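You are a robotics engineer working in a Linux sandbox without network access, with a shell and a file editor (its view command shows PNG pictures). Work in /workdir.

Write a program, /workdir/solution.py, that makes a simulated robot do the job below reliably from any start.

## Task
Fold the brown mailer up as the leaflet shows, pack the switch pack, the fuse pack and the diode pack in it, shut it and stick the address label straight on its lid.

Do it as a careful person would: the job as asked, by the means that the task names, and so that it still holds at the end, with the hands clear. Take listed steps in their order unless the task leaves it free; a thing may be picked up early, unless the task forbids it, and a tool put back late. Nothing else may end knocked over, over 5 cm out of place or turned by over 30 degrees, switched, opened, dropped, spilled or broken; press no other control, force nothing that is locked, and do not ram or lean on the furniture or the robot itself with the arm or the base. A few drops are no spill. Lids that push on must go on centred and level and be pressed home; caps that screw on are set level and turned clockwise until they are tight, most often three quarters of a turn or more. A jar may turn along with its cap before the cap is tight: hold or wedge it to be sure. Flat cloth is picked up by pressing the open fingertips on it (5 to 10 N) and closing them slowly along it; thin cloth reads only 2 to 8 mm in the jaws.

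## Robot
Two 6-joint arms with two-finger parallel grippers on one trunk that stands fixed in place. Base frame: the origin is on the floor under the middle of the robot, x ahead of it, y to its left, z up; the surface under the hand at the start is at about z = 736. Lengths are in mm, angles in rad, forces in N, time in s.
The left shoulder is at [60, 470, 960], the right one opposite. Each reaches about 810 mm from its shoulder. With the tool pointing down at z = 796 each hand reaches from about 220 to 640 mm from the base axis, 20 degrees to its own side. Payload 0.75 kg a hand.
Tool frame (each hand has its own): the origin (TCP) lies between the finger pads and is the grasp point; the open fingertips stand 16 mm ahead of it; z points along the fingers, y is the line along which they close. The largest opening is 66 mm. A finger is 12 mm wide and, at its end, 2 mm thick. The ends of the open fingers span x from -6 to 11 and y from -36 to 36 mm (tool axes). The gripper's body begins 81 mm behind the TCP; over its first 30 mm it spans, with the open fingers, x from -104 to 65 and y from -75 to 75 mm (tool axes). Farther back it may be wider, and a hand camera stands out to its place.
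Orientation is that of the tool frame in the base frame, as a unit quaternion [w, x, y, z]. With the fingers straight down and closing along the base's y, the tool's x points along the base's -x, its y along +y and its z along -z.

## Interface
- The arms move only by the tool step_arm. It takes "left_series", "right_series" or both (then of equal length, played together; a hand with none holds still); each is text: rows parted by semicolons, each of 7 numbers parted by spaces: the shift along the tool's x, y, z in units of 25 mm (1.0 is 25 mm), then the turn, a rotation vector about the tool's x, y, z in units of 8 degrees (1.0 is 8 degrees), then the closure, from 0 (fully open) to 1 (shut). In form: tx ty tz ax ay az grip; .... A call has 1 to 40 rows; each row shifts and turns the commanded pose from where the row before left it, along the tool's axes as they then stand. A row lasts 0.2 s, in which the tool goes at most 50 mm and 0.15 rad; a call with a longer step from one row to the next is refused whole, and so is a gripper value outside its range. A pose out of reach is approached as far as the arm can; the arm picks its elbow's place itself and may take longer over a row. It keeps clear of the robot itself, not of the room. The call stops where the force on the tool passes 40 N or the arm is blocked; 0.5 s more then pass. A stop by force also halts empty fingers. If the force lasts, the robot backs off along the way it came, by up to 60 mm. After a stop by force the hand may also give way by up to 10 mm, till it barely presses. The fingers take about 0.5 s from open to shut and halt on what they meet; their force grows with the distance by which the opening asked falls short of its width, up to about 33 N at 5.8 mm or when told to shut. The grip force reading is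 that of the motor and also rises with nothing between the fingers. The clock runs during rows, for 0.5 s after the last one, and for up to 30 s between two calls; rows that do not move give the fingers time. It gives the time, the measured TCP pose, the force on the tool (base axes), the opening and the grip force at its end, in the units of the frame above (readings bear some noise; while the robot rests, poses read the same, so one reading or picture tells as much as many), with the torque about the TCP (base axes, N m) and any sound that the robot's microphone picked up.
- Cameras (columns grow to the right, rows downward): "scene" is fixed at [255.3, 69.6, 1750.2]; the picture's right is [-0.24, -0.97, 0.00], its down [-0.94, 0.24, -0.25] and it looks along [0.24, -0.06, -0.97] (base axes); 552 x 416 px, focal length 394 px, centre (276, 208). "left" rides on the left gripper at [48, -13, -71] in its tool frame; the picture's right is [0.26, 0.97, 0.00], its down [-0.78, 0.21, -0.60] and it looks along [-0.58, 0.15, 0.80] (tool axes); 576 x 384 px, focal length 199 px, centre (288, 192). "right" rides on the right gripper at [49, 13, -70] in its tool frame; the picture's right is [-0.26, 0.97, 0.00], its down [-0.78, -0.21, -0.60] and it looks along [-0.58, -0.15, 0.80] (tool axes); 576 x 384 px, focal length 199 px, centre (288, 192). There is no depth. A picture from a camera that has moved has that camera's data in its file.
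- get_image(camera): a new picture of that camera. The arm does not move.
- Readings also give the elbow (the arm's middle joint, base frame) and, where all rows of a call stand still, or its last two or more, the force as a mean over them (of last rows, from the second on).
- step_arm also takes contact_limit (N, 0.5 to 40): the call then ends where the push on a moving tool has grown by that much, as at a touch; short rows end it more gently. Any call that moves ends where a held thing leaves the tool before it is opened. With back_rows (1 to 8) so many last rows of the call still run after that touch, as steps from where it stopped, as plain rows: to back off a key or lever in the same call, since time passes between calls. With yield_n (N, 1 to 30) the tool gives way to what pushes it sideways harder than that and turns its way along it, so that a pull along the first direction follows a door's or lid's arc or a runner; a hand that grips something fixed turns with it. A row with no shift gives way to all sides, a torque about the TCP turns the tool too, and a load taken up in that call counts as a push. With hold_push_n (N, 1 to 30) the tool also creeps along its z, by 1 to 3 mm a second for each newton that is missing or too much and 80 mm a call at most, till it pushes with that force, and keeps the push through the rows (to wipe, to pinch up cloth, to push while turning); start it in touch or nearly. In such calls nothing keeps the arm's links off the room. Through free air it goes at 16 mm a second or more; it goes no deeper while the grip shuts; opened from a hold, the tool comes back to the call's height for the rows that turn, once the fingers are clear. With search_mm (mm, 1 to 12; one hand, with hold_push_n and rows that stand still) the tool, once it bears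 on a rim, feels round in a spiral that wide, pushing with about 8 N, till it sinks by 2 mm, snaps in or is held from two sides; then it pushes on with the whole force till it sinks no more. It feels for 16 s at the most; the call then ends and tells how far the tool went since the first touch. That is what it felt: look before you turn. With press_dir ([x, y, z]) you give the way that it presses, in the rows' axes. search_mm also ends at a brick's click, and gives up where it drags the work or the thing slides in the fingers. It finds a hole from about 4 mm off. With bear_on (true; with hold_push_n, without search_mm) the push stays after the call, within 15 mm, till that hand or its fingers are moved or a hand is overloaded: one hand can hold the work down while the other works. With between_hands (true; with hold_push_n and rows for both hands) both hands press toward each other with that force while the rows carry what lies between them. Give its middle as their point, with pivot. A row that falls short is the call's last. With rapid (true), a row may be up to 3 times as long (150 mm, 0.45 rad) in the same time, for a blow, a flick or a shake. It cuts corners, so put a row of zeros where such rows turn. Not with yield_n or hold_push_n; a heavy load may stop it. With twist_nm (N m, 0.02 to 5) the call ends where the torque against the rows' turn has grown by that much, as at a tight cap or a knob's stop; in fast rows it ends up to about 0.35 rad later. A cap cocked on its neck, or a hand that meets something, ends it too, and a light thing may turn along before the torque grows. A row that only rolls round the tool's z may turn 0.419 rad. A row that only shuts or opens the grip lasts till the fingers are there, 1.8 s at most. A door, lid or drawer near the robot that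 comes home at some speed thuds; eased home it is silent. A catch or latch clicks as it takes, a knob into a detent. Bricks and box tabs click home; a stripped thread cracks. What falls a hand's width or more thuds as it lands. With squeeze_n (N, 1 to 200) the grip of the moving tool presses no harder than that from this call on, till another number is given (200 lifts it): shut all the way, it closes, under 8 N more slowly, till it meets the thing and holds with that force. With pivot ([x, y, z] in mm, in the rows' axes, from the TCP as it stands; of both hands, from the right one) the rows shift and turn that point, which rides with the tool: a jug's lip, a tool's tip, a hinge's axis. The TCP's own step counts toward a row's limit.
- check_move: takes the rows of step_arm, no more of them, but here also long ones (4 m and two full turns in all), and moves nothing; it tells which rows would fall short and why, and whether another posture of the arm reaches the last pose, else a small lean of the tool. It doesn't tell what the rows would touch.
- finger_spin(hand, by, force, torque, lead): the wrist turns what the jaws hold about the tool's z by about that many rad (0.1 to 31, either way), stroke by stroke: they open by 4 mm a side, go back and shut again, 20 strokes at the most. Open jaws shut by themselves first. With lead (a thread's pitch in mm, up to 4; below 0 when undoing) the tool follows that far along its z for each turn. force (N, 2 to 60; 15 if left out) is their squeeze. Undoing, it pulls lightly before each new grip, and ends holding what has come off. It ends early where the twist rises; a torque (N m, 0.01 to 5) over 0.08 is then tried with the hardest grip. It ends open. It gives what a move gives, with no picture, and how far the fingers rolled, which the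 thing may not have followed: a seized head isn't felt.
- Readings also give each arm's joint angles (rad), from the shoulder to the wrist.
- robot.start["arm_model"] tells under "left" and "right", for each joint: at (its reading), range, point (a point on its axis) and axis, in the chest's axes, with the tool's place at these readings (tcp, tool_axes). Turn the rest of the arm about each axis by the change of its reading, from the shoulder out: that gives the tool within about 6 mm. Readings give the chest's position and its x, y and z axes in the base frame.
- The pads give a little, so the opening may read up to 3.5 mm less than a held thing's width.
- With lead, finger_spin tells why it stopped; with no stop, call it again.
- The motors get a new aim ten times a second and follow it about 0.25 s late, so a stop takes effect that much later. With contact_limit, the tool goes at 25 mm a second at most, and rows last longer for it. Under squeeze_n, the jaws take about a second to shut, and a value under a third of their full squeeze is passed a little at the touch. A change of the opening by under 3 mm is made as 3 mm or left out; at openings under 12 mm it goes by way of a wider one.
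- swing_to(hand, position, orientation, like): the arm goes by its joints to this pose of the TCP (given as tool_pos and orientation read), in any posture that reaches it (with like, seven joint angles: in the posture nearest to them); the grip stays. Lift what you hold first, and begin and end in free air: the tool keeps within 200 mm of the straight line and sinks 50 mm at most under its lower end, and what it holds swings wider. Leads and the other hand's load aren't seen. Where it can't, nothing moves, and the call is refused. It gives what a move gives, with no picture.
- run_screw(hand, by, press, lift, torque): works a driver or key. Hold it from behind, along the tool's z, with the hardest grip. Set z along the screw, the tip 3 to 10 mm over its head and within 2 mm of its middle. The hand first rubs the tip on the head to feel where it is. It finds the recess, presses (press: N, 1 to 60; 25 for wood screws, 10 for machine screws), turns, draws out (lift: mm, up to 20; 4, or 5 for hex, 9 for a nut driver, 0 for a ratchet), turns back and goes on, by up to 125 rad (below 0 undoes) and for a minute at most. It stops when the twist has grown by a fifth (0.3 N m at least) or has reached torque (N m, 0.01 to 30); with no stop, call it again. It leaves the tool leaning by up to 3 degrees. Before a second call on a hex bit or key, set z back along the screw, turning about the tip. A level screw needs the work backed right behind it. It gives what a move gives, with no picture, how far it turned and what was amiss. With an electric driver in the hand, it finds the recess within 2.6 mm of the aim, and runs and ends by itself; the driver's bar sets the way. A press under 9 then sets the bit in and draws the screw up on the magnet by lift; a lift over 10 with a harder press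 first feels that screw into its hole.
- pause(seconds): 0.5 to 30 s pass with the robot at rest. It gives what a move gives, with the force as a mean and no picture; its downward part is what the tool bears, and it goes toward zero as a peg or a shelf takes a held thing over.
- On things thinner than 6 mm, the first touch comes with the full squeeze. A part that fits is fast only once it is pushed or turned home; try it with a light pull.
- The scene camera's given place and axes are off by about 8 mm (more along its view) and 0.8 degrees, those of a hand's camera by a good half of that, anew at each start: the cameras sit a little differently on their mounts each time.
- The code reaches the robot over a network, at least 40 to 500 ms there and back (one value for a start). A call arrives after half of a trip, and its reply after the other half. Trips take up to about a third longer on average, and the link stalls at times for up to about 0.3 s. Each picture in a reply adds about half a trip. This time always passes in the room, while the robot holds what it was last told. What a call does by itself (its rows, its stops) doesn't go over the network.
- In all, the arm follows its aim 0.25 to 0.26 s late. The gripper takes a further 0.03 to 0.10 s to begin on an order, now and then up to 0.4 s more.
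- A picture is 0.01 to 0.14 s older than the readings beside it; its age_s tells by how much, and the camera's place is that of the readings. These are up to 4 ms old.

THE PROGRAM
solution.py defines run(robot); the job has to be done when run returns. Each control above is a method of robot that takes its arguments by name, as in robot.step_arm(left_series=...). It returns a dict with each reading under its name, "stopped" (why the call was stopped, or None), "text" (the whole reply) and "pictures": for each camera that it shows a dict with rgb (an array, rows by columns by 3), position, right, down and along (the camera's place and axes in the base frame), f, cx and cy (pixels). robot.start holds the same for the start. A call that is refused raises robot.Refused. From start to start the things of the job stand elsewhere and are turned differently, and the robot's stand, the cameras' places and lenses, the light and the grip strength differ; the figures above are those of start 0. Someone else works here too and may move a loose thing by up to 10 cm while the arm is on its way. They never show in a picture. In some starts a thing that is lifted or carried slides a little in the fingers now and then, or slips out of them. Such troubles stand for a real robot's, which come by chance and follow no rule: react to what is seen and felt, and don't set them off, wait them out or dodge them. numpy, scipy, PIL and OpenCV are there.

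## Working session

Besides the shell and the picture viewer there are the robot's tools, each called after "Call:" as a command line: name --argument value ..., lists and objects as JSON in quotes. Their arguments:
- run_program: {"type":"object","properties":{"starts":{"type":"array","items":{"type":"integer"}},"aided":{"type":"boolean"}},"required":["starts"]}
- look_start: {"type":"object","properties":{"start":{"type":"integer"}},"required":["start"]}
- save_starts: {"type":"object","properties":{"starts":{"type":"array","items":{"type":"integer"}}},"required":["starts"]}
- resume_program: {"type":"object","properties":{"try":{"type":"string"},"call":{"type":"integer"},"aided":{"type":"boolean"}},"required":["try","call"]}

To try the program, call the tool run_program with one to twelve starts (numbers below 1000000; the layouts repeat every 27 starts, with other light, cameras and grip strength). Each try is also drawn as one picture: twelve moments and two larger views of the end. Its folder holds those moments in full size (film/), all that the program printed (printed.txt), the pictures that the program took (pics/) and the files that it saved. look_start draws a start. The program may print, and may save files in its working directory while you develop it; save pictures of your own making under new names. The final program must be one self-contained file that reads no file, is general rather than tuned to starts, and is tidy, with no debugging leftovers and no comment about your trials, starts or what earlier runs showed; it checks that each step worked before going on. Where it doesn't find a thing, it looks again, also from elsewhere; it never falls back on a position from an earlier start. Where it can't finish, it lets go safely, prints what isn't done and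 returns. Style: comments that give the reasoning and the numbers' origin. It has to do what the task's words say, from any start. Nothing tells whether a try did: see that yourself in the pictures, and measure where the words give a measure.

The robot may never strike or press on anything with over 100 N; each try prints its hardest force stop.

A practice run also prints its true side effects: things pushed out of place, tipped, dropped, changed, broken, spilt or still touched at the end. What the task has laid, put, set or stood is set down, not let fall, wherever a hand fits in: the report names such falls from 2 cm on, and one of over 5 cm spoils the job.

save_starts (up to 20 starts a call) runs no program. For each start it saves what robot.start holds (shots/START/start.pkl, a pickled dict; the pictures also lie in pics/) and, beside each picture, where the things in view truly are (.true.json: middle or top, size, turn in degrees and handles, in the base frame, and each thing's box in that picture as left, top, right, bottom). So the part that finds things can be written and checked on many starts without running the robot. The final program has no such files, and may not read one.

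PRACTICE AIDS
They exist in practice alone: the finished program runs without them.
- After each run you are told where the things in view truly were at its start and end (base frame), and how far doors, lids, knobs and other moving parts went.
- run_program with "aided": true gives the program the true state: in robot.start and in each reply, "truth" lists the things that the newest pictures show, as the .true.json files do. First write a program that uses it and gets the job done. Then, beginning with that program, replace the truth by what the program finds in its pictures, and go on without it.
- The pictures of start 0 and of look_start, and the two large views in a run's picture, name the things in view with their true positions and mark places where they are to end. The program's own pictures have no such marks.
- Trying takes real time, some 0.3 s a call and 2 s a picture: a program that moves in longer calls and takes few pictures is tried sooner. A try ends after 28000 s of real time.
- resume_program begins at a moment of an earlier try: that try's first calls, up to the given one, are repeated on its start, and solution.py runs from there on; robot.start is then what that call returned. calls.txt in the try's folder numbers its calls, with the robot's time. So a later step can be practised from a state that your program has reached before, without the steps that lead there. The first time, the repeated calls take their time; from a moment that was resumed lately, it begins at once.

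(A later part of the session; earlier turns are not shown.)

```bash
cd /workdir && cat > dev/t3.py <<'E'
import sys,pickle,time; sys.path.insert(0,'/workdir')
from lib import *
from tru import truth
np.set_printoptions(suppress=True,linewidth=200,precision=2)
out=pickle.load(open('dev/t1.pkl','rb'))
def grav(q):
    F=link_frames(np.zeros(3),q); P=[f[...,:3,3] for f in F]; A=[f[...,:3,k] for f,k in zip(F,(2,1,1,2,1,2))]
    M=[(.79,P[1]+(P[2]-P[1])*.68,1),(.74,P[2]+(P[3]-P[2])*.63,2),(.95,apply(F[5],[-10,0,80]),5)]
    return np.stack([sum(dot(A[j],np.cross(c-P[j],[0,0,-9.81e-3*m])) for m,c,k in M if j<=k) for j in range(6)],-1)
G=dict(base=np.r_[[.005]*3,[3]*3],sag=np.array([0,.003,.004,.01,.01,.03]),lash=np.array([0,0,0,.005,.005,.005]),dirn=np.full(6,.003),gain=np.full(6,.01),link=np.array([2,2,2,2,.005,.005]))
def tool(h,p,q,g,e):
    q=q+p['dq']+p['sag']*g+p['lash']*np.tanh(g/.03)+p['dirn']*e+p['gain']*(q-[0,.5,1.4,0,1,0])
    F=link_frames(np.zeros(3),q); l=p['link']
    T=F[2]@nudge(np.r_[l[4],0,l[5],l[0],l[1],l[2]])@inverse(F[2])@F[6]; T=shift(F[1][...,:3,2]*l[3])@T
    return shift(SHOULDER[h])@nudge(p['base'])@T
for use in([],['base'],['sag'],['lash'],['dirn'],['gain'],['link'],['base','sag'],['base','link'],['base','gain'],list(G)):
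  line=[]
  for s in(7,2):
    m=truth(s)['brown mailer']
    for h in('left','right'):
        D=out[s,h]; q=np.array([d['q'] for d in D]); C=np.array([d['C'] for d in D]); mount=np.mean([d['mount'] for d in D],0)
        W=np.array([np.linalg.cholesky(np.linalg.inv(np.linalg.inv(d['H'])+np.diag(np.repeat([.0015,.4],3)**2))).T for d in D]); g=grav(q)
        e=backward(SHOULDER[h],np.array([pose_of(d['cmd'][1],d['cmd'][0]) for d in D]))-q; e=np.tanh((e-[0,-.008,0,0,0,0])/.003)
        def split(x):
            p={k:np.zeros(6) for k in G}; p['dq']=x[4:10]*.03; p['m']=x[10:16]*np.repeat([.008,4],3)
            for i,k in enumerate(use): p[k]=x[16+6*i:22+6*i]*G[k]
            return p
        def err(x): p=split(x); return twist_of(inverse(lying(*x[:4])@C)@tool(h,p,q,g,e)@mount@nudge(p['m']))
        r=optimize.least_squares(lambda x:np.r_[np.einsum('nij,nj->ni',W,err(x)).ravel(),x[4:]],np.r_[m['centre'][:2],740,m['yaw'],np.zeros(12+6*len(use))])
        E=err(r.x); tip=apply(inverse(mount),TIP); et=rotate(C,np.cross(E[:,:3],tip)+E[:,3:])
        line.append(f"chi {2*r.cost:.0f} z {r.x[2]:.1f} {et.std(0)}"+(str((split(r.x)[use[-1]]*np.where(G[use[-1]]>1,1,1000)).round().astype(int)) if len(use)in(1,2) else ''))
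  print(use,*line,sep='\n    ')
E
python3 dev/t3.py
```

```text
[]
    chi 108 z 740.9 [0.39 0.38 0.37]
    chi 311 z 741.1 [0.61 0.57 0.75]
    chi 108 z 747.2 [0.38 0.41 0.37]
    chi 205 z 746.7 [0.53 0.48 0.6 ]
['base']
    chi 94 z 740.6 [0.37 0.32 0.38][1 3 0 0 0 0]
    chi 111 z 740.2 [0.49 0.44 0.49][4 7 0 0 0 0]
    chi 83 z 746.9 [0.35 0.35 0.29][1 4 0 0 0 0]
    chi 115 z 746.2 [0.52 0.42 0.5 ][0 7 0 0 0 0]
['sag']
    chi 102 z 740.9 [0.37 0.36 0.37][ 0  0 -1  1 -3  1]
    chi 306 z 741.4 [0.6  0.56 0.75][ 0  0  0  1 -3 -7]
    chi 94 z 747.3 [0.33 0.39 0.37][  0   0  -1   2  -3 -10]
    chi 194 z 746.3 [0.53 0.46 0.59][  0   0  -1   3  -1 -10]
['lash']
    chi 105 z 740.9 [0.38 0.36 0.37][ 0  0  0  0 -1  0]
    chi 307 z 741.1 [0.6  0.56 0.75][0 0 0 0 0 0]
    chi 103 z 747.2 [0.35 0.4  0.37][ 0  0  0  0 -1 -1]
    chi 199 z 746.6 [0.53 0.47 0.6 ][ 0  0  0  1  0 -1]
['dirn']
    chi 105 z 741.1 [0.39 0.38 0.35][0 0 0 0 0 0]
    chi 301 z 741.6 [0.63 0.57 0.73][0 0 0 0 0 1]
    chi 104 z 747.3 [0.36 0.41 0.37][0 0 0 1 0 0]
    chi 200 z 746.6 [0.54 0.48 0.59][0 0 0 1 0 0]
['gain']
    chi 103 z 740.9 [0.36 0.38 0.37][ 1  2  2 -1  2  0]
    chi 295 z 740.8 [0.59 0.54 0.74][-4 -2  0  0  1  0]
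    chi 95 z 747.1 [0.33 0.39 0.37][ 0  3  2 -1  2  0]
    chi 193 z 745.8 [0.53 0.46 0.59][-2  0  2 -1  1  0]
['link']
    chi 95 z 740.5 [0.33 0.34 0.37][0 1 0 0 0 0]
    chi 247 z 740.9 [0.49 0.49 0.79][ 0 -2  0 -1 -3  2]
    chi 99 z 746.5 [0.32 0.39 0.38][0 1 0 0 0 1]
    chi 178 z 746.8 [0.52 0.44 0.62][ 0 -1  0  0 -2  0]
['base', 'sag']
    chi 91 z 741.0 [0.36 0.32 0.37][ 0  0  0 -1 -3  1]
    chi 111 z 740.4 [0.48 0.45 0.48][ 0  0  0  1  0 -4]
    chi 76 z 747.5 [0.32 0.35 0.29][ 0  0 -1 -2 -3 -9]
    chi 113 z 746.3 [0.53 0.41 0.49][ 0  0 -1 -1  0 -7]
['base', 'link']
    chi 87 z 740.0 [0.32 0.33 0.37][0 1 0 0 0 0]
    chi 109 z 740.6 [0.46 0.45 0.48][0 0 0 0 0 2]
    chi 79 z 745.9 [0.32 0.35 0.29][ 1  0  0  0 -1  1]
    chi 115 z 746.3 [0.52 0.42 0.5 ][0 0 0 0 0 0]
['base', 'gain']
    chi 92 z 740.6 [0.35 0.33 0.38][0 1 1 0 1 0]
    chi 108 z 740.2 [0.46 0.45 0.47][-2  0  0  1  0  0]
    chi 77 z 747.0 [0.32 0.34 0.29][0 3 2 0 2 0]
    chi 110 z 745.9 [0.5  0.42 0.49][-2  0  1  1  1  0]
['base', 'sag', 'lash', 'dirn', 'gain', 'link']
    chi 82 z 740.0 [0.32 0.33 0.36]
    chi 103 z 741.3 [0.45 0.46 0.46]
    chi 71 z 746.3 [0.3  0.34 0.29]
    chi 102 z 746.7 [0.5  0.43 0.47]
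```

```bash
cd /workdir && cat >> src/30_kinematics.py <<'E'


def hand_balls(gap):
    """Balls (x, y, z, radius in the tool frame) that fill the hand at this opening."""
    balls = []
    for back in (3, 8, 15, 24, 36, 52, 70):  # each finger is a wedge that widens from its tip
        r = min(1 + 0.21 * back, 14)
        balls += [(x, side * (gap / 2 + 0.95 * r), TIP_Z - back, r) for side in (-1, 1)
                  for x in (TIP_X[0] - 0.4 * back + r, TIP_X[1] + 0.24 * back - r)]
    balls += [(x, y, -90, 15) for x in (-10, 10) for y in (-63, 63)]  # the ends of the fingers' rail
    balls += [(0, y, -95, 24) for y in (-36, 36)]
    balls += [(52, 0, -84, 19), (-80, 0, -112, 32)]  # the two cameras
    balls += [(-4, 0, -112, 38), (0, 0, -158, 36), (0, 0, -HAND, 42)]  # motors and wrist
    return np.array(balls, float)


# The balls from the thick end of the fingers back; they suffice for coarse checks.
BULK = slice(24, None)


def moved_balls(pose, balls):
    centres = balls[:, :3] @ np.swapaxes(pose[..., :3, :3], -1, -2) + pose[..., None, :3, 3]
    return np.concatenate([centres, np.broadcast_to(balls[:, 3:], centres.shape[:-1] + (1,))], -1)


FOREARM_BALLS = np.array([(0, 0, z, 40) for z in (0, 60, 120, 180, 240)], float)


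def balls_apart(a, b):
    """The least gap between two sets of balls."""
    gaps = norm(a[..., :, None, :3] - b[..., None, :, :3]) - a[..., :, None, 3] - b[..., None, :, 3]
    return gaps.min((-1, -2))
E
python3 - <<'E'
p='/workdir/src/30_kinematics.py'; s=open(p).read()
s=s.replace('''def joint_margin(q):
    return np.minimum(q - JOINT_LOW, JOINT_HIGH - q).min(-1)
''','''def joint_margin(q):
    """How far (rad) the nearest joint is from its end.  The wrist bends less toward
    the side of the big camera, which would meet the forearm."""
    camera_side = 2.1 - 0.55 * np.clip(-1.3 * np.cos(q[..., 5]), 0, 1) - q[..., 4]
    return np.minimum(np.minimum(q - JOINT_LOW, JOINT_HIGH - q).min(-1), camera_side)
''')
open(p,'w').write(s)
E
cat > src/35_arms.py <<'E'
# ---------------------------------------------------------------------------
# Driving the arms
# ---------------------------------------------------------------------------

# The servos are springs (N m per rad): to push, a joint is sent past its place.
STIFFNESS = np.array([170.0, 250.0, 230.0, 70.0, 150.0, 25.0])
# Friction and weight leave a joint this far (rad) short of its command, after
# moving backward (first row) or forward (second row).
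USUAL_LAG = np.array([[-2, -22, -6, -2, -3, -2], [2, 12, 6, 2, 3, 2]]) / 1000
MOTOR_LOW = np.array([-3.0, -1.7, 0.1, -3.04, 0.15, -3.04])
MOTOR_HIGH = np.array([3.0, 1.405, 2.88, 3.04, 2.19, 3.04])
ROW_SECONDS, ROW_SHIFT, ROW_TURN, CALL_ROWS = 0.2, 49.0, 0.147, 40
NO_PUSH = np.zeros(3)

# One step of a path: joints, opening of the fingers, force that the tip exerts.
Row = namedtuple('Row', 'q gap push')


class Arm:
    """One arm.  Its joint angles are the true ones: the readings plus their calibrated errors."""

    def __init__(self, name, reply):
        self.name, self.shoulder, self.reply = name, SHOULDER[name], reply
        self.nominal_mount = inverse(self.reported()) @ camera_pose(reply['pictures'][name])
        self.set_errors(np.zeros(18))
        self.lag = USUAL_LAG.copy()
        self.gap = min(self.reading('gripper_width'), OPEN)
        self.restart()

    def set_errors(self, errors):
        """Errors of the joints' zeros, of the camera's mount and of the arm's foot, six each."""
        self.zero = errors[:6]
        self.mount = self.nominal_mount @ nudge(errors[6:12])
        self.foot = shift(self.shoulder) @ nudge(errors[12:]) @ shift(-self.shoulder)

    def restart(self):
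        """Go on from the measured pose, as the robot does after a stop."""
        self.sent, self.q = self.reported(), self.joints()
        self.sense, self.push = np.zeros(6), NO_PUSH

    def reading(self, key):
        return np.array(self.reply[f'{self.name}_{key}'], float)

    def reported(self):
        axes = Rotation.from_quat(np.roll(self.reading('orientation'), -1))
        return pose_of(axes.as_matrix(), self.reading('tool_pos'))

    def joints(self):
        return backward(self.shoulder, self.reported()) + self.zero

    def tool(self, q=None):
        """The tool's true pose, at the measured joints unless others are given."""
        return self.foot @ forward(self.shoulder, self.joints() if q is None else q)

    def solve(self, tool):
        return backward(self.shoulder, inverse(self.foot) @ tool)

    def balls(self, q, gap):
        frames = link_frames(self.shoulder, q)
        return np.concatenate([moved_balls(self.foot @ frames[-1], hand_balls(gap)),
                               moved_balls(self.foot @ frames[2], FOREARM_BALLS)], -2)

    def command(self, row):
        """The pose to ask for so that the arm ends up at the row's joints with the row's push."""
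        self.sense = np.clip(self.sense + (row.q - self.q) / 0.001, -1, 1)
        self.q, self.gap, self.push = row
        frames = link_frames(self.shoulder, row.q)
        tip = apply(frames[-1], TIP)
        torque = np.array([rotate(frame, axis) @ np.cross(tip - frame[:3, 3], row.push)
                           for frame, axis in zip(frames, (Z, Y, Y, Z, Y, Z))]) / 1000
        lag = self.lag.mean(0) + self.sense * (self.lag[1] - self.lag[0]) / 2
        return forward(self.shoulder, np.clip(row.q - self.zero + lag + torque / STIFFNESS, MOTOR_LOW, MOTOR_HIGH))

    def learn_lag(self):
        """Friction depends on the posture; at rest in free air it can be read off."""
        lag = backward(self.shoulder, self.sent) - backward(self.shoulder, self.reported())
        for j in np.flatnonzero(abs(self.sense) > 0.9):
            k = int(self.sense[j] > 0)
            self.lag[k, j] = np.clip(lag[j], USUAL_LAG[k, j] - 0.016, USUAL_LAG[k, j] + 0.016)


class Path:
    """Rows for one arm, built up from where it was last sent."""

    def __init__(self, arm):
        self.arm, self.rows = arm, []
        self.last = Row(arm.q, arm.gap, arm.push)

    def through(self, joints, gap=None, push=None):
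        """Opening and push change evenly on the way."""
        first = self.last
        gap, push = first.gap if gap is None else gap, first.push if push is None else np.asarray(push)
        for k, q in enumerate(joints, 1):
            share = k / len(joints)
            self.last = Row(q, first.gap + (gap - first.gap) * share, first.push + (push - first.push) * share)
            self.rows.append(self.last)
        return self

    def line(self, tool, speed=100.0, point=TIP, gap=None, push=None):
        start = self.arm.tool(self.last.q)
        rows = max(norm(apply(tool, point) - apply(start, point)) / (speed * ROW_SECONDS),
                   norm(twist_of(inverse(start) @ tool)[:3]) / 0.1)
        joints = self.arm.solve(between(start, tool, np.linspace(0, 1, int(rows) + 2)[1:], point))
        if joint_margin(joints).min() < -0.06 or abs(np.diff([self.last.q, *joints], axis=0)).max() > 0.6:
            raise Setback(f'the {self.arm.name} arm cannot follow a line')
        return self.through(joints, gap, push)

    def by(self, offset, speed=100.0, **changes):
        return self.line(shift(offset) @ self.arm.tool(self.last.q), speed, **changes)

    def wait(self, seconds=ROW_SECONDS, **changes):
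        return self.through([self.last.q] * round(seconds / ROW_SECONDS), **changes)


def joint_line(a, b):
    """Joints from a (left out) to b, in steps of at most 35 mm and 0.13 rad of the tool."""
    tools = forward(np.zeros(3), np.linspace(a, b, 13))
    steps = twist_of(inverse(tools[:-1]) @ tools[1:])
    rows = 12 * max(norm(steps[:, :3]).max() / 0.13, norm(steps[:, 3:]).max() / 35)
    return np.linspace(a, b, int(max(rows, abs(b - a).max() / 0.2)) + 2)[1:]


class Rig:
    """The robot's two arms and three cameras."""

    def __init__(self, robot):
        self.robot = robot
        self.left, self.right = self.arms = [Arm(name, robot.start) for name in SHOULDER]
        self.scene_pose = camera_pose(robot.start['pictures']['scene'])
        self.table_colours = {}
        self.table_z = 736.0  # from the robot's description; calibration replaces it
        self.heard = ''

    def other(self, arm):
        return self.right if arm is self.left else self.left

    def take(self, reply):
        for arm in self.arms:
            arm.reply = reply
        self.heard += ''.join(line for line in reply['text'].splitlines() if 'sound' in line)

    def move(self, *paths, **options):
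        """Play the paths of one or both arms together."""
        paths = [path for path in paths if path.rows]
        if not paths:
            return
        for path in paths:
            joints, gaps, _ = map(np.array, zip(*path.rows))
            tools = path.arm.tool(joints)
            if (apply(tools, TIP)[:, 2] - abs(tools[:, 2, 1]) * gaps / 2).min() < self.table_z - 6:
                raise Setback('a move would have led into the table')
        series = {path.arm.name + '_series': [] for path in paths}
        # The last row is given twice, so that the arm is at rest when it is read.
        for k in range(max(len(path.rows) for path in paths) + 1):
            goals = [path.arm.command(path.rows[min(k, len(path.rows) - 1)]) for path in paths]
            steps = np.array([twist_of(inverse(path.arm.sent) @ goal) for path, goal in zip(paths, goals)])
            parts = int(max(norm(steps[:, :3]).max() / ROW_TURN, norm(steps[:, 3:]).max() / ROW_SHIFT)) + 1
            for path, goal, rows in zip(paths, goals, series.values()):
                arm = path.arm
                for pose in between(arm.sent, goal, np.linspace(0, 1, parts + 1)[1:]):
                    step = twist_of(inverse(arm.sent) @ pose)
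                    numbers = (*step[3:] / 25, *np.degrees(step[:3]) / 8, np.clip(1 - arm.gap / OPEN, 0, 1))
                    rows.append(' '.join(f'{number:.6f}' for number in numbers))
                    arm.sent = pose
        for first in range(0, max(map(len, series.values())), CALL_ROWS):
            reply = self.robot.step_arm(**options, **{key: ';'.join(rows[first:first + CALL_ROWS])
                                                      for key, rows in series.items()})
            self.take(reply)
            if reply['stopped'] or 'out of reach' in reply['text']:
                self.resynchronise(reply['stopped'])
                raise Setback(f"a move was cut short ({str(reply['stopped'] or 'out of reach')[:60]})")

    def resynchronise(self, stopped):
        """Rows are relative, so the commanded pose has to be known again after a broken-off call."""
        for arm in self.arms:
            arm.restart()
        for arm in [] if stopped else self.arms:
            try:
                self.take(self.robot.swing_to(
                    hand=arm.name, position=arm.sent[:3, 3].tolist(), like=arm.reading('joint angles').tolist(),
                    orientation=np.roll(Rotation.from_matrix(arm.sent[:3, :3]).as_quat(), 1).tolist()))
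            except self.robot.Refused:
                pass

    def pause(self, seconds):
        self.take(self.robot.pause(seconds=seconds))

    def settle(self, *arms, within=0.8):
        """In free air: correct what friction has left of the last move."""
        for _ in range(4):
            paths = []
            for arm in arms:
                arm.learn_lag()
                goal, now = arm.q, arm.joints()
                if norm(apply(arm.tool(now), TIP) - apply(arm.tool(goal), TIP)) > within:
                    # Joints within a count of their encoders are left alone.
                    arm.q = np.where(abs(goal - now) > [0.0012, 0.0012, 0.0015, 0.006, 0.004, 0.01], now, goal)
                    paths.append(Path(arm).through([goal]))
            if not paths:
                return
            self.move(*paths)

    def view(self, arm=None):
        """A new picture from an arm's camera, or from the scene camera."""
        name = arm.name if arm else 'scene'
        picture = self.robot.get_image(camera=name)['pictures'][name]
        if name not in self.table_colours:
            self.table_colours[name] = table_colour(picture)
        return View(picture, arm.tool() @ arm.mount if arm else self.scene_pose, self.table_colours[name])
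E
cat > dev/hooks.py <<'E'
# ---- development hooks (not part of the final program) ----
import pickle, time, os, sys, traceback, json
np.set_printoptions(suppress=True, linewidth=220, precision=1)
SHORT={'front wall':'F','back wall':'B','right front ear':'RFe','right back ear':'RBe','left front ear':'LFe','left back ear':'LBe','right outer wall':'Ro','right wall top':'Rt','right inner wall':'Ri','left outer wall':'Lo','left wall top':'Lt','left inner wall':'Li','lid':'lid','right wing':'Rw','left wing':'Lw','tuck':'tuck'}
def tname(n): return 'brown mailer '+{'tuck':'tuck flap','right wing':'right lid wing','left wing':'left lid wing'}.get(n,n)
def astr(A): return ' '.join(f'{SHORT[k]}{v:.0f}' for k,v in A.items() if k in SHORT and abs(v)>1.5)
class Spy:
    def __init__(s,robot,n=0):
        s.r=robot; s.start=robot.start; s.Refused=robot.Refused; s.n=n; s.truth={}; s.fresh={}; s.f=open('log.txt','w',buffering=1); s.pk=open('log.pkl','wb'); s.t=0; s.t0=time.time(); s.note(robot.start)
        global SPY; SPY=s
    def note(s,r):
        s.fresh={t['name']:t for t in r.get('truth') or []}; s.truth.update(s.fresh); s.t=r.get('time',s.t)
    def __getattr__(s,k):
        if k.startswith('__'): raise AttributeError(k)
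        def call(**kw):
            r=getattr(s.r,k)(**kw); s.n+=1; s.note(r)
            e={a:b for a,b in r.items() if a!='pictures'}; e.update(n=s.n,call=k,camera=kw.get('camera'))
            pickle.dump(e,s.pk); s.pk.flush()
            if r.get('stopped'): log('STOP',r['stopped'][:150])
            for l in r.get('text','').split('\n'):
                if 'sound' in l or 'short' in l: log('  >>',l[:200])
            return r
        return call
    def angles(s): return {n:s.truth[tname(n)]['now'] for n in NAMES if tname(n) in s.truth}
    def tstr(s):
        m=s.truth.get('brown mailer')
        return (f"M{[int(v) for v in m['centre']]}/{m['yaw']:.0f}/{m['tilt']:.0f} " if m else '')+astr(s.angles())
def log(*a): print(SPY.n,f'{SPY.t:.0f}s',*a,file=SPY.f)
E
cat > dev/x_park.py <<'E'
def run(robot):
    rig=Rig(Spy(robot))
    P=[]
    for a,s in zip(rig.arms,(1,-1)):
        q=a.solve(pose_of(np.diag([-1.,1,-1]),[330,s*470,1030])); P.append(Path(a).through(joint_line(a.q,q))); log(q.round(2).tolist())
    rig.move(*P); rig.settle(*rig.arms); rig.view()
    a=rig.right; log(a.reported()[:3,3],a.sent[:3,3]); rig.resynchronise(None); log(a.reported()[:3,3],a.sent[:3,3],a.reply['text'][:300])
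    rig.move(Path(a).by([0,0,-40])); log(a.reported()[:3,3],a.sent[:3,3],a.tool(a.q)[:3,3])
    raise SystemExit('test')
E
python3 build.py dev/x_park.py
```

```text
(no output)
```

Call:
run_program --starts '[0,1,2,3,4,5,6,8]' --aided true

```text
start 0: the program crashed; ended at 13 s after 9 calls; force stops 0; side effects: none; picture: runs/023_start0/film.png
truly, at the start (base frame, mm): brown mailer middle [406.0, -111.0, 738.0], turned -129.0 degrees; switch pack middle [404.0, 105.0, 744.0], turned 122.0 degrees; brown mailer inside top [410.0, -113.0, 739.0], turned -129.0 degrees; fuse pack middle [424.0, 185.0, 744.0], turned -158.0 degrees; diode pack middle [598.0, 109.0, 744.0], turned -28.0 degrees; address label middle [674.0, 129.0, 812.0], turned -113.0 degrees; brown mailer right front ear middle [279.0, -139.0, 738.0], turned to -0.0 degrees (shut 90.0, open 0.0); brown mailer front wall middle [342.0, -59.0, 738.0], turned to 0.0 degrees (shut 90.0, open 0.0); brown mailer right outer wall middle [334.0, -200.0, 738.0], turned to -0.0 degrees (shut 90.0, open 0.0); brown mailer right wall top middle [312.0, -228.0, 738.0], turned to -0.0 degrees (shut 90.0, open 0.0); brown mailer left front ear middle [407.0, 20.0, 738.0], turned to -0.0 degrees (shut 90.0, open 0.0); brown mailer right inner wall middle [291.0, -254.0, 738.0], turned to -0.0 degrees (shut 90.0, open 0.0); brown mailer right back ear middle [405.0, -242.0, 738.0], turned to 0.0 degrees (shut 90.0, open 0.0); brown mailer back wall middle [471.0, -163.0, 738.0], turned to -0.0 degrees (shut 90.0, open 0.0); brown mailer left outer wall middle [479.0, -21.0, 738.0], turned to -0.0 degrees (shut 90.0, open 0.0); brown mailer left wall top middle [501.0, 6.0, 738.0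], turned to -0.0 degrees (shut 90.0, open 0.0)
truly, at the end (base frame, mm): brown mailer middle [406.0, -111.0, 738.0], turned -129.0 degrees; switch pack middle [404.0, 105.0, 744.0], turned 122.0 degrees; brown mailer inside top [410.0, -113.0, 739.0], turned -129.0 degrees; fuse pack middle [424.0, 185.0, 744.0], turned -158.0 degrees; diode pack middle [598.0, 109.0, 744.0], turned -28.0 degrees; address label middle [674.0, 129.0, 812.0], turned -113.0 degrees; thumb screw middle [447.0, -608.0, 795.0], turned -99.0 degrees; case cover middle [446.0, -710.0, 796.0], turned -99.0 degrees; brown mailer right inner wall middle [291.0, -254.0, 738.0], turned to -0.0 degrees (shut 90.0, open 0.0); brown mailer right lid wing middle [475.0, -288.0, 738.0], turned to 0.0 degrees (shut 90.0, open 0.0); brown mailer right back ear middle [405.0, -242.0, 738.0], turned to 0.0 degrees (shut 90.0, open 0.0); grip clip middle [498.0, -682.0, 780.0], turned -99.0 degrees; brown mailer right wall top middle [312.0, -228.0, 738.0], turned to -0.0 degrees (shut 90.0, open 0.0); brown mailer right outer wall middle [334.0, -200.0, 738.0], turned to -0.0 degrees (shut 90.0, open 0.0); torch body middle [446.0, -710.0, 773.0], turned -99.0 degrees; brown mailer lid middle [534.0, -214.0, 738.0], turned to -0.0 degrees (shut 90.0, open 0.0)
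truly, parts that move: brown mailer right front ear turns from 90 (shut) to 0 (open) degrees: -0 at the start, -0 to -0 on the way, -0 at the end; brown mailer front wall turns from 90 (shut) to 0 (open) degrees: 0 at the start, 0 to 0 on the way, 0 at the end; brown mailer right outer wall turns from 90 (shut) to 0 (open) degrees: -0 at the start, -0 to -0 on the way, -0 at the end; brown mailer right wall top turns from 90 (shut) to 0 (open) degrees: -0 at the start, -0 to -0 on the way, -0 at the end; brown mailer left front ear turns from 90 (shut) to 0 (open) degrees: -0 at the start, -0 to -0 on the way, -0 at the end; brown mailer right inner wall turns from 90 (shut) to 0 (open) degrees: -0 at the start, -0 to -0 on the way, -0 at the end; brown mailer right back ear turns from 90 (shut) to 0 (open) degrees: 0 at the start, 0 to 0 on the way, 0 at the end; brown mailer back wall turns from 90 (shut) to 0 (open) degrees: -0 at the start, -0 to -0 on the way, -0 at the end
test

start 1: the program crashed; ended at 12 s after 9 calls; force stops 0; side effects: none; picture: runs/023_start1/film.png
truly, at the start (base frame, mm): brown mailer middle [408.0, -194.0, 744.0], turned -116.0 degrees; switch pack middle [297.0, 167.0, 751.0], turned -8.0 degrees; brown mailer inside top [412.0, -196.0, 746.0], turned -116.0 degrees; fuse pack middle [301.0, -8.0, 751.0], turned -22.0 degrees; diode pack middle [427.0, 106.0, 751.0], turned -116.0 degrees; address label middle [508.0, 169.0, 818.0], turned -57.0 degrees; brown mailer left front ear middle [379.0, -66.0, 744.0], turned to -0.0 degrees (shut 90.0, open 0.0); brown mailer front wall middle [334.0, -158.0, 744.0], turned to 0.0 degrees (shut 90.0, open 0.0); brown mailer right front ear middle [291.0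, -251.0, 744.0], turned to -0.0 degrees (shut 90.0, open 0.0); brown mailer left inner wall middle [488.0, -28.0, 744.0], turned to -0.0 degrees (shut 90.0, open 0.0); label feeder middle [558.0, 202.0, 780.0], turned -57.0 degrees; brown mailer left wall top middle [473.0, -59.0, 744.0], turned to -0.0 degrees (shut 90.0, open 0.0); brown mailer right outer wall middle [359.0, -298.0, 744.0], turned to -0.0 degrees (shut 90.0, open 0.0); brown mailer left outer wall middle [458.0, -90.0, 744.0], turned to -0.0 degrees (shut 90.0, open 0.0); brown mailer right wall top middle [344.0, -329.0, 744.0], turned to -0.0 degrees (shut 90.0, open 0.0); brown mailer right inner wall middle [329.0, -360.0, 744.0], turned to -0.0 degrees (shut 90.0, open 0.0)
truly, at the end (base frame, mm): brown mailer middle [408.0, -194.0, 744.0], turned -116.0 degrees; switch pack middle [297.0, 167.0, 751.0], turned -8.0 degrees; brown mailer inside top [412.0, -196.0, 746.0], turned -116.0 degrees; fuse pack middle [301.0, -8.0, 751.0], turned -22.0 degrees; diode pack middle [427.0, 106.0, 751.0], turned -116.0 degrees; address label middle [508.0, 169.0, 818.0], turned -57.0 degrees; brown mailer right inner wall middle [329.0, -360.0, 744.0], turned to -0.0 degrees (shut 90.0, open 0.0); thumb screw middle [512.0, -589.0, 801.0], turned -82.0 degrees; brown mailer right wall top middle [344.0, -329.0, 744.0], turned to -0.0 degrees (shut 90.0, open 0.0); brown mailer right outer wall middle [359.0, -298.0, 744.0], turned to -0.0 degrees (shut 90.0, open 0.0); brown mailer right back ear middle [438.0, -322.0, 744.0], turned to 0.0 degrees (shut 90.0, open 0.0); brown mailer right lid wing middle [515.0, -351.0, 744.0], turned to 0.0 degrees (shut 90.0, open 0.0); brown mailer right front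 ear middle [291.0, -251.0, 744.0], turned to -0.0 degrees (shut 90.0, open 0.0); case cover middle [539.0, -688.0, 802.0], turned -82.0 degrees; grip clip middle [582.0, -646.0, 786.0], turned -82.0 degrees; thumb screw middle [530.0, -730.0, 801.0], turned -82.0 degrees
truly, parts that move: brown mailer left front ear turns from 90 (shut) to 0 (open) degrees: -0 at the start, -0 to -0 on the way, -0 at the end; brown mailer front wall turns from 90 (shut) to 0 (open) degrees: 0 at the start, 0 to 0 on the way, 0 at the end; brown mailer right front ear turns from 90 (shut) to 0 (open) degrees: -0 at the start, -0 to -0 on the way, -0 at the end; brown mailer left inner wall turns from 90 (shut) to 0 (open) degrees: -0 at the start, -0 to -0 on the way, -0 at the end; brown mailer left wall top turns from 90 (shut) to 0 (open) degrees: -0 at the start, -0 to -0 on the way, -0 at the end; brown mailer right outer wall turns from 90 (shut) to 0 (open) degrees: -0 at the start, -0 to -0 on the way, -0 at the end; brown mailer left outer wall turns from 90 (shut) to 0 (open) degrees: -0 at the start, -0 to -0 on the way, -0 at the end; brown mailer right wall top turns from 90 (shut) to 0 (open) degrees: -0 at the start, -0 to -0 on the way, -0 at the end
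test

start 2: the program crashed; ended at 11 s after 9 calls; force stops 0; side effects: none; picture: runs/023_start2/film.png
truly, at the start (base frame, mm): brown mailer middle [334.0, -116.0, 747.0], turned -86.0 degrees; switch pack middle [418.0, 158.0, 754.0], turned 167.0 degrees; brown mailer inside top [338.0, -116.0, 749.0], turned -86.0 degrees; fuse pack middle [510.0, 154.0, 754.0], turned 154.0 degrees; diode pack middle [340.0, 193.0, 754.0], turned -176.0 degrees; address label middle [586.0, 145.0, 821.0], turned -88.0 degrees; brown mailer back wall middle [417.0, -110.0, 747.0], turned to -0.0 degrees (shut 90.0, open 0.0); brown mailer front wall middle [251.0, -123.0, 747.0], turned to 0.0 degrees (shut 90.0, open 0.0); brown mailer left outer wall middle [325.0, -2.0, 747.0], turned to -0.0 degrees (shut 90.0, open 0.0); brown mailer left back ear middle [407.0, -8.0, 747.0], turned to 0.0 degrees (shut 90.0, open 0.0); brown mailer left front ear middle [244.0, -21.0, 747.0], turned to -0.0 degrees (shut 90.0, open 0.0); brown mailer left wall top middle [322.0, 33.0, 747.0], turned to -0.0 degrees (shut 90.0, open 0.0); brown mailer right outer wall middle [343.0, -231.0, 747.0], turned to -0.0 degrees (shut 90.0, open 0.0); brown mailer right back ear middle [423.0, -212.0, 747.0], turned to 0.0 degrees (shut 90.0, open 0.0); brown mailer right front ear middle [260.0, -225.0, 747.0], turned to -0.0 degrees (shut 90.0, open 0.0); brown mailer lid middle [498.0, -104.0, 747.0], turned to -0.0 degrees (shut 90.0, open 0.0)
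truly, at the end (base frame, mm): brown mailer middle [334.0, -116.0, 747.0], turned -86.0 degrees; switch pack middle [418.0, 158.0, 754.0], turned 167.0 degrees; brown mailer inside top [338.0, -116.0, 749.0], turned -86.0 degrees; fuse pack middle [510.0, 154.0, 754.0], turned 154.0 degrees; diode pack middle [340.0, 193.0, 754.0], turned -176.0 degrees; address label middle [586.0, 145.0, 821.0], turned -88.0 degrees; thumb screw middle [322.0, -543.0, 804.0], turned -104.0 degrees; case cover middle [312.0, -645.0, 805.0], turned -104.0 degrees; grip clip middle [367.0, -622.0, 789.0], turned -104.0 degrees; thumb screw middle [288.0, -681.0, 804.0], turned -104.0 degrees; brown mailer right inner wall middle [348.0, -300.0, 747.0], turned to -0.0 degrees (shut 90.0, open 0.0); torch body middle [312.0, -645.0, 783.0], turned -104.0 degrees; brown mailer right wall top middle [345.0, -266.0, 747.0], turned to -0.0 degrees (shut 90.0, open 0.0); brown mailer right outer wall middle [343.0, -231.0, 747.0], turned to -0.0 degrees (shut 90.0, open 0.0); brown mailer right front ear middle [260.0, -225.0, 747.0], turned to -0.0 degrees (shut 90.0, open 0.0); brown mailer right back ear middle [423.0, -212.0, 747.0], turned to 0.0 degrees (shut 90.0, open 0.0)
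truly, parts that move: brown mailer back wall turns from 90 (shut) to 0 (open) degrees: -0 at the start, -0 to -0 on the way, -0 at the end; brown mailer front wall turns from 90 (shut) to 0 (open) degrees: 0 at the start, 0 to 0 on the way, 0 at the end; brown mailer left outer wall turns from 90 (shut) to 0 (open) degrees: -0 at the start, -0 to -0 on the way, -0 at the end; brown mailer left back ear turns from 90 (shut) to 0 (open) degrees: 0 at the start, 0 to 0 on the way, 0 at the end; brown mailer left front ear turns from 90 (shut) to 0 (open) degrees: -0 at the start, -0 to -0 on the way, -0 at the end; brown mailer left wall top turns from 90 (shut) to 0 (open) degrees: -0 at the start, -0 to -0 on the way, -0 at the end; brown mailer right outer wall turns from 90 (shut) to 0 (open) degrees: -0 at the start, -0 to -0 on the way, -0 at the end; brown mailer right back ear turns from 90 (shut) to 0 (open) degrees: 0 at the start, 0 to 0 on the way, 0 at the end
test

start 3: the program crashed; ended at 13 s after 9 calls; force stops 0; side effects: none; picture: runs/023_start3/film.png
truly, at the start (base frame, mm): brown mailer middle [373.0, -90.0, 737.0], turned 127.0 degrees; switch pack middle [294.0, 248.0, 743.0], turned -71.0 degrees; brown mailer inside top [370.0, -92.0, 738.0], turned 127.0 degrees; fuse pack middle [308.0, 144.0, 743.0], turned -93.0 degrees; diode pack middle [429.0, 169.0, 743.0], turned 143.0 degrees; address label middle [493.0, 155.0, 811.0], turned -92.0 degrees; label feeder middle [553.0, 153.0, 773.0], turned -92.0 degrees; brown mailer right outer wall middle [304.0, 2.0, 737.0], turned to -0.0 degrees (shut 90.0, open 0.0); brown mailer right back ear middle [246.0, -57.0, 737.0], turned to 0.0 degrees (shut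 90.0, open 0.0); brown mailer right wall top middle [283.0, 30.0, 737.0], turned to -0.0 degrees (shut 90.0, open 0.0); brown mailer right inner wall middle [262.0, 57.0, 737.0], turned to -0.0 degrees (shut 90.0, open 0.0); brown mailer back wall middle [307.0, -140.0, 737.0], turned to -0.0 degrees (shut 90.0, open 0.0); brown mailer right front ear middle [376.0, 41.0, 737.0], turned to -0.0 degrees (shut 90.0, open 0.0); brown mailer right lid wing middle [185.0, -113.0, 737.0], turned to 0.0 degrees (shut 90.0, open 0.0); brown mailer front wall middle [439.0, -40.0, 737.0], turned to 0.0 degrees (shut 90.0, open 0.0); brown mailer lid middle [242.0, -189.0, 737.0], turned to -0.0 degrees (shut 90.0, open 0.0)
truly, at the end (base frame, mm): brown mailer middle [373.0, -90.0, 737.0], turned 127.0 degrees; switch pack middle [294.0, 248.0, 743.0], turned -71.0 degrees; brown mailer inside top [370.0, -92.0, 738.0], turned 127.0 degrees; fuse pack middle [308.0, 144.0, 743.0], turned -93.0 degrees; diode pack middle [429.0, 169.0, 743.0], turned 143.0 degrees; address label middle [493.0, 155.0, 811.0], turned -92.0 degrees; thumb screw middle [301.0, -537.0, 794.0], turned -99.0 degrees; grip clip middle [351.0, -612.0, 779.0], turned -99.0 degrees; case cover middle [299.0, -640.0, 795.0], turned -99.0 degrees; thumb screw middle [278.0, -677.0, 794.0], turned -99.0 degrees; torch body middle [299.0, -640.0, 772.0], turned -99.0 degrees; brown mailer left lid wing middle [299.0, -265.0, 737.0], turned to 0.0 degrees (shut 90.0, open 0.0); brown mailer left back ear middle [370.0, -221.0, 737.0], turned to 0.0 degrees (shut 90.0, open 0.0); leaflet middle [583.0, -692.0, 868.0], turned -99.0 degrees; brown mailer tuck flap middle [180.0, -236.0, 737.0], turned to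 -0.0 degrees (shut 90.0, open 0.0); brown mailer left inner wall middle [484.0, -236.0, 737.0], turned to -0.0 degrees (shut 90.0, open 0.0)
truly, parts that move: brown mailer right outer wall turns from 90 (shut) to 0 (open) degrees: -0 at the start, -0 to -0 on the way, -0 at the end; brown mailer right back ear turns from 90 (shut) to 0 (open) degrees: 0 at the start, 0 to 0 on the way, 0 at the end; brown mailer right wall top turns from 90 (shut) to 0 (open) degrees: -0 at the start, -0 to -0 on the way, -0 at the end; brown mailer right inner wall turns from 90 (shut) to 0 (open) degrees: -0 at the start, -0 to -0 on the way, -0 at the end; brown mailer back wall turns from 90 (shut) to 0 (open) degrees: -0 at the start, -0 to -0 on the way, -0 at the end; brown mailer right front ear turns from 90 (shut) to 0 (open) degrees: -0 at the start, -0 to -0 on the way, -0 at the end; brown mailer right lid wing turns from 90 (shut) to 0 (open) degrees: 0 at the start, 0 to 0 on the way, 0 at the end; brown mailer front wall turns from 90 (shut) to 0 (open) degrees: 0 at the start, 0 to 0 on the way, 0 at the end
test

start 4: the program crashed; ended at 11 s after 9 calls; force stops 0; side effects: none; picture: runs/023_start4/film.png
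truly, at the start (base frame, mm): brown mailer middle [550.0, -93.0, 747.0], turned -41.0 degrees; switch pack middle [308.0, 115.0, 753.0], turned 121.0 degrees; brown mailer inside top [552.0, -90.0, 748.0], turned -41.0 degrees; fuse pack middle [647.0, 206.0, 753.0], turned -130.0 degrees; diode pack middle [406.0, 197.0, 753.0], turned -25.0 degrees; address label middle [521.0, 258.0, 821.0], turned -44.0 degrees; brown mailer left front ear middle [419.0, -88.0, 747.0], turned to -0.0 degrees (shut 90.0, open 0.0); brown mailer left wall top middle [436.0, 5.0, 747.0], turned to -0.0 degrees (shut 90.0, open 0.0); brown mailer left inner wall middle [410.0, 27.0, 747.0], turned to -0.0 degrees (shut 90.0, open 0.0); brown mailer left outer wall middle [462.0, -18.0, 747.0], turned to -0.0 degrees (shut 90.0, open 0.0); brown mailer front wall middle [496.0, -155.0, 747.0], turned to 0.0 degrees (shut 90.0, open 0.0); label feeder middle [563.0, 301.0, 783.0], turned -44.0 degrees; brown mailer left back ear middle [525.0, 36.0, 747.0], turned to 0.0 degrees (shut 90.0, open 0.0); brown mailer right front ear middle [574.0, -221.0, 747.0], turned to -0.0 degrees (shut 90.0, open 0.0); brown mailer back wall middle [604.0, -30.0, 747.0], turned to -0.0 degrees (shut 90.0, open 0.0); brown mailer left lid wing middle [584.0, 94.0, 747.0], turned to 0.0 degrees (shut 90.0, open 0.0)
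truly, at the end (base frame, mm): brown mailer middle [550.0, -93.0, 747.0], turned -41.0 degrees; switch pack middle [308.0, 115.0, 753.0], turned 121.0 degrees; brown mailer inside top [552.0, -90.0, 748.0], turned -41.0 degrees; fuse pack middle [647.0, 206.0, 753.0], turned -130.0 degrees; diode pack middle [406.0, 197.0, 753.0], turned -25.0 degrees; address label middle [521.0, 258.0, 821.0], turned -44.0 degrees; label feeder middle [563.0, 301.0, 783.0], turned -44.0 degrees; brown mailer right front ear middle [574.0, -221.0, 747.0], turned to -0.0 degrees (shut 90.0, open 0.0); brown mailer front wall middle [496.0, -155.0, 747.0], turned to 0.0 degrees (shut 90.0, open 0.0)
truly, parts that move: brown mailer left front ear turns from 90 (shut) to 0 (open) degrees: -0 at the start, -0 to -0 on the way, -0 at the end; brown mailer left wall top turns from 90 (shut) to 0 (open) degrees: -0 at the start, -0 to -0 on the way, -0 at the end; brown mailer left inner wall turns from 90 (shut) to 0 (open) degrees: -0 at the start, -0 to -0 on the way, -0 at the end; brown mailer left outer wall turns from 90 (shut) to 0 (open) degrees: -0 at the start, -0 to -0 on the way, -0 at the end; brown mailer front wall turns from 90 (shut) to 0 (open) degrees: 0 at the start, 0 to 0 on the way, 0 at the end; brown mailer left back ear turns from 90 (shut) to 0 (open) degrees: 0 at the start, 0 to 0 on the way, 0 at the end; brown mailer right front ear turns from 90 (shut) to 0 (open) degrees: -0 at the start, -0 to -0 on the way, -0 at the end; brown mailer back wall turns from 90 (shut) to 0 (open) degrees: -0 at the start, -0 to -0 on the way, -0 at the end
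test

start 5: the program crashed; ended at 10 s after 9 calls; force stops 0; side effects: none; picture: runs/023_start5/film.png
truly, at the start (base frame, mm): brown mailer middle [483.0, -221.0, 749.0], turned -131.0 degrees; switch pack middle [357.0, 49.0, 756.0], turned 148.0 degrees; brown mailer inside top [486.0, -223.0, 751.0], turned -131.0 degrees; fuse pack middle [453.0, 124.0, 756.0], turned 171.0 degrees; diode pack middle [320.0, 213.0, 756.0], turned -158.0 degrees; address label middle [577.0, 152.0, 823.0], turned -78.0 degrees; brown mailer right front ear middle [355.0, -245.0, 749.0], turned to -0.0 degrees (shut 90.0, open 0.0); brown mailer front wall middle [421.0, -167.0, 749.0], turned to 0.0 degrees (shut 90.0, open 0.0); brown mailer right outer wall middle [408.0, -308.0, 749.0], turned to -0.0 degrees (shut 90.0, open 0.0); brown mailer right wall top middle [386.0, -334.0, 749.0], turned to -0.0 degrees (shut 90.0, open 0.0); brown mailer right inner wall middle [364.0, -360.0, 749.0], turned to -0.0 degrees (shut 90.0, open 0.0); brown mailer left front ear middle [488.0, -90.0, 749.0], turned to -0.0 degrees (shut 90.0, open 0.0); brown mailer right back ear middle [478.0, -352.0, 749.0], turned to 0.0 degrees (shut 90.0, open 0.0); brown mailer back wall middle [546.0, -275.0, 749.0], turned to -0.0 degrees (shut 90.0, open 0.0); brown mailer left outer wall middle [558.0, -133.0, 749.0], turned to -0.0 degrees (shut 90.0, open 0.0); brown mailer left wall top middle [581.0, -107.0, 749.0], turned to -0.0 degrees (shut 90.0, open 0.0)
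truly, at the end (base frame, mm): brown mailer middle [483.0, -221.0, 749.0], turned -131.0 degrees; switch pack middle [357.0, 49.0, 756.0], turned 148.0 degrees; brown mailer inside top [486.0, -223.0, 751.0], turned -131.0 degrees; fuse pack middle [453.0, 124.0, 756.0], turned 171.0 degrees; diode pack middle [320.0, 213.0, 756.0], turned -158.0 degrees; address label middle [577.0, 152.0, 823.0], turned -78.0 degrees; brown mailer right inner wall middle [364.0, -360.0, 749.0], turned to -0.0 degrees (shut 90.0, open 0.0); thumb screw middle [514.0, -593.0, 806.0], turned -87.0 degrees; brown mailer right wall top middle [386.0, -334.0, 749.0], turned to -0.0 degrees (shut 90.0, open 0.0); brown mailer right outer wall middle [408.0, -308.0, 749.0], turned to -0.0 degrees (shut 90.0, open 0.0); brown mailer right back ear middle [478.0, -352.0, 749.0], turned to 0.0 degrees (shut 90.0, open 0.0); brown mailer right front ear middle [355.0, -245.0, 749.0], turned to -0.0 degrees (shut 90.0, open 0.0); brown mailer right lid wing middle [546.0, -400.0, 749.0], turned to 0.0 degrees (shut 90.0, open 0.0); case cover middle [534.0, -694.0, 807.0], turned -87.0 degrees; grip clip middle [579.0, -655.0, 791.0], turned -87.0 degrees; brown mailer back wall middle [546.0, -275.0, 749.0], turned to -0.0 degrees (shut 90.0, open 0.0)
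truly, parts that move: brown mailer right front ear turns from 90 (shut) to 0 (open) degrees: -0 at the start, -0 to -0 on the way, -0 at the end; brown mailer front wall turns from 90 (shut) to 0 (open) degrees: 0 at the start, 0 to 0 on the way, 0 at the end; brown mailer right outer wall turns from 90 (shut) to 0 (open) degrees: -0 at the start, -0 to -0 on the way, -0 at the end; brown mailer right wall top turns from 90 (shut) to 0 (open) degrees: -0 at the start, -0 to -0 on the way, -0 at the end; brown mailer right inner wall turns from 90 (shut) to 0 (open) degrees: -0 at the start, -0 to -0 on the way, -0 at the end; brown mailer left front ear turns from 90 (shut) to 0 (open) degrees: -0 at the start, -0 to -0 on the way, -0 at the end; brown mailer right back ear turns from 90 (shut) to 0 (open) degrees: 0 at the start, 0 to 0 on the way, 0 at the end; brown mailer back wall turns from 90 (shut) to 0 (open) degrees: -0 at the start, -0 to -0 on the way, -0 at the end
test

start 6: the program crashed; ended at 12 s after 8 calls; force stops 0; side effects: none; picture: runs/023_start6/film.png
truly, at the start (base frame, mm): brown mailer middle [338.0, -195.0, 736.0], turned -117.0 degrees; switch pack middle [288.0, 94.0, 742.0], turned 85.0 degrees; brown mailer inside top [341.0, -197.0, 737.0], turned -117.0 degrees; fuse pack middle [426.0, 105.0, 742.0], turned 38.0 degrees; diode pack middle [302.0, 19.0, 742.0], turned -14.0 degrees; address label middle [504.0, 43.0, 810.0], turned -66.0 degrees; brown mailer back wall middle [411.0, -233.0, 736.0], turned to -0.0 degrees (shut 90.0, open 0.0); brown mailer left inner wall middle [422.0, -32.0, 736.0], turned to -0.0 degrees (shut 90.0, open 0.0); brown mailer lid middle [484.0, -271.0, 736.0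], turned to -0.0 degrees (shut 90.0, open 0.0); brown mailer left front ear middle [313.0, -67.0, 736.0], turned to -0.0 degrees (shut 90.0, open 0.0); brown mailer right back ear middle [363.0, -324.0, 736.0], turned to 0.0 degrees (shut 90.0, open 0.0); brown mailer left wall top middle [407.0, -62.0, 736.0], turned to -0.0 degrees (shut 90.0, open 0.0); brown mailer right lid wing middle [440.0, -355.0, 736.0], turned to 0.0 degrees (shut 90.0, open 0.0); label feeder middle [559.0, 68.0, 772.0], turned -66.0 degrees; brown mailer left back ear middle [457.0, -142.0, 736.0], turned to 0.0 degrees (shut 90.0, open 0.0); brown mailer left outer wall middle [391.0, -93.0, 736.0], turned to -0.0 degrees (shut 90.0, open 0.0)
truly, at the end (base frame, mm): brown mailer middle [338.0, -195.0, 736.0], turned -117.0 degrees; switch pack middle [288.0, 94.0, 742.0], turned 85.0 degrees; brown mailer inside top [341.0, -197.0, 737.0], turned -117.0 degrees; fuse pack middle [426.0, 105.0, 742.0], turned 38.0 degrees; diode pack middle [302.0, 19.0, 742.0], turned -14.0 degrees; address label middle [504.0, 43.0, 810.0], turned -66.0 degrees; brown mailer right inner wall middle [253.0, -358.0, 736.0], turned to -0.0 degrees (shut 90.0, open 0.0); brown mailer right back ear middle [363.0, -324.0, 736.0], turned to 0.0 degrees (shut 90.0, open 0.0); brown mailer right wall top middle [269.0, -328.0, 736.0], turned to -0.0 degrees (shut 90.0, open 0.0); brown mailer right lid wing middle [440.0, -355.0, 736.0], turned to 0.0 degrees (shut 90.0, open 0.0); thumb screw middle [425.0, -698.0, 793.0], turned -93.0 degrees; brown mailer right outer wall middle [285.0, -297.0, 736.0], turned to -0.0 degrees (shut 90.0, open 0.0); brown mailer right front ear middle [218.0, -249.0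, 736.0], turned to -0.0 degrees (shut 90.0, open 0.0); brown mailer back wall middle [411.0, -233.0, 736.0], turned to -0.0 degrees (shut 90.0, open 0.0); brown mailer lid middle [484.0, -271.0, 736.0], turned to -0.0 degrees (shut 90.0, open 0.0); brown mailer tuck flap middle [553.0, -307.0, 736.0], turned to -0.0 degrees (shut 90.0, open 0.0)
truly, parts that move: brown mailer back wall turns from 90 (shut) to 0 (open) degrees: -0 at the start, -0 to -0 on the way, -0 at the end; brown mailer left inner wall turns from 90 (shut) to 0 (open) degrees: -0 at the start, -0 to -0 on the way, -0 at the end; brown mailer lid turns from 90 (shut) to 0 (open) degrees: -0 at the start, -0 to -0 on the way, -0 at the end; brown mailer left front ear turns from 90 (shut) to 0 (open) degrees: -0 at the start, -0 to -0 on the way, -0 at the end; brown mailer right back ear turns from 90 (shut) to 0 (open) degrees: 0 at the start, 0 to 0 on the way, 0 at the end; brown mailer left wall top turns from 90 (shut) to 0 (open) degrees: -0 at the start, -0 to -0 on the way, -0 at the end; brown mailer right lid wing turns from 90 (shut) to 0 (open) degrees: 0 at the start, 0 to 0 on the way, 0 at the end; brown mailer left back ear turns from 90 (shut) to 0 (open) degrees: 0 at the start, 0 to 0 on the way, 0 at the end
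test

start 8: the program crashed; ended at 12 s after 9 calls; force stops 0; side effects: none; picture: runs/023_start8/film.png
truly, at the start (base frame, mm): brown mailer middle [460.0, -242.0, 746.0], turned 3.0 degrees; switch pack middle [305.0, 65.0, 753.0], turned 39.0 degrees; brown mailer inside top [460.0, -238.0, 748.0], turned 3.0 degrees; fuse pack middle [399.0, 77.0, 753.0], turned 27.0 degrees; diode pack middle [413.0, 158.0, 753.0], turned 112.0 degrees; address label middle [541.0, 6.0, 820.0], turned -60.0 degrees; brown mailer left outer wall middle [346.0, -249.0, 746.0], turned to -0.0 degrees (shut 90.0, open 0.0); brown mailer left wall top middle [311.0, -251.0, 746.0], turned to -0.0 degrees (shut 90.0, open 0.0); brown mailer left back ear middle [353.0, -167.0, 746.0], turned to 0.0 degrees (shut 90.0, open 0.0); brown mailer tuck flap middle [446.0, -1.0, 746.0], turned to -0.0 degrees (shut 90.0, open 0.0); brown mailer left inner wall middle [277.0, -253.0, 746.0], turned to -0.0 degrees (shut 90.0, open 0.0); brown mailer left front ear middle [363.0, -330.0, 746.0], turned to -0.0 degrees (shut 90.0, open 0.0); brown mailer back wall middle [456.0, -159.0, 746.0], turned to -0.0 degrees (shut 90.0, open 0.0); brown mailer left lid wing middle [356.0, -84.0, 746.0], turned to 0.0 degrees (shut 90.0, open 0.0); brown mailer front wall middle [465.0, -325.0, 746.0], turned to 0.0 degrees (shut 90.0, open 0.0); brown mailer lid middle [451.0, -78.0, 746.0], turned to -0.0 degrees (shut 90.0, open 0.0)
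truly, at the end (base frame, mm): brown mailer middle [460.0, -242.0, 746.0], turned 3.0 degrees; switch pack middle [305.0, 65.0, 753.0], turned 39.0 degrees; brown mailer inside top [460.0, -238.0, 748.0], turned 3.0 degrees; fuse pack middle [399.0, 77.0, 753.0], turned 27.0 degrees; diode pack middle [413.0, 158.0, 753.0], turned 112.0 degrees; address label middle [541.0, 6.0, 820.0], turned -60.0 degrees; brown mailer left front ear middle [363.0, -330.0, 746.0], turned to -0.0 degrees (shut 90.0, open 0.0); brown mailer front wall middle [465.0, -325.0, 746.0], turned to 0.0 degrees (shut 90.0, open 0.0); thumb screw middle [493.0, -678.0, 803.0], turned -89.0 degrees; brown mailer left wall top middle [311.0, -251.0, 746.0], turned to -0.0 degrees (shut 90.0, open 0.0); brown mailer left outer wall middle [346.0, -249.0, 746.0], turned to -0.0 degrees (shut 90.0, open 0.0); brown mailer left inner wall middle [277.0, -253.0, 746.0], turned to -0.0 degrees (shut 90.0, open 0.0); brown mailer right front ear middle [567.0, -318.0, 746.0], turned to -0.0 degrees (shut 90.0, open 0.0); brown mailer left back ear middle [353.0, -167.0, 746.0], turned to 0.0 degrees (shut 90.0, open 0.0); case cover middle [510.0, -779.0, 804.0], turned -89.0 degrees; brown mailer back wall middle [456.0, -159.0, 746.0], turned to -0.0 degrees (shut 90.0, open 0.0)
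truly, parts that move: brown mailer left outer wall turns from 90 (shut) to 0 (open) degrees: -0 at the start, -0 to -0 on the way, -0 at the end; brown mailer left wall top turns from 90 (shut) to 0 (open) degrees: -0 at the start, -0 to -0 on the way, -0 at the end; brown mailer left back ear turns from 90 (shut) to 0 (open) degrees: 0 at the start, 0 to 0 on the way, 0 at the end; brown mailer tuck flap turns from 90 (shut) to 0 (open) degrees: -0 at the start, -0 to -0 on the way, -0 at the end; brown mailer left inner wall turns from 90 (shut) to 0 (open) degrees: -0 at the start, -0 to -0 on the way, -0 at the end; brown mailer left front ear turns from 90 (shut) to 0 (open) degrees: -0 at the start, -0 to -0 on the way, -0 at the end; brown mailer back wall turns from 90 (shut) to 0 (open) degrees: -0 at the start, -0 to -0 on the way, -0 at the end; brown mailer left lid wing turns from 90 (shut) to 0 (open) degrees: 0 at the start, 0 to 0 on the way, 0 at the end
test
```

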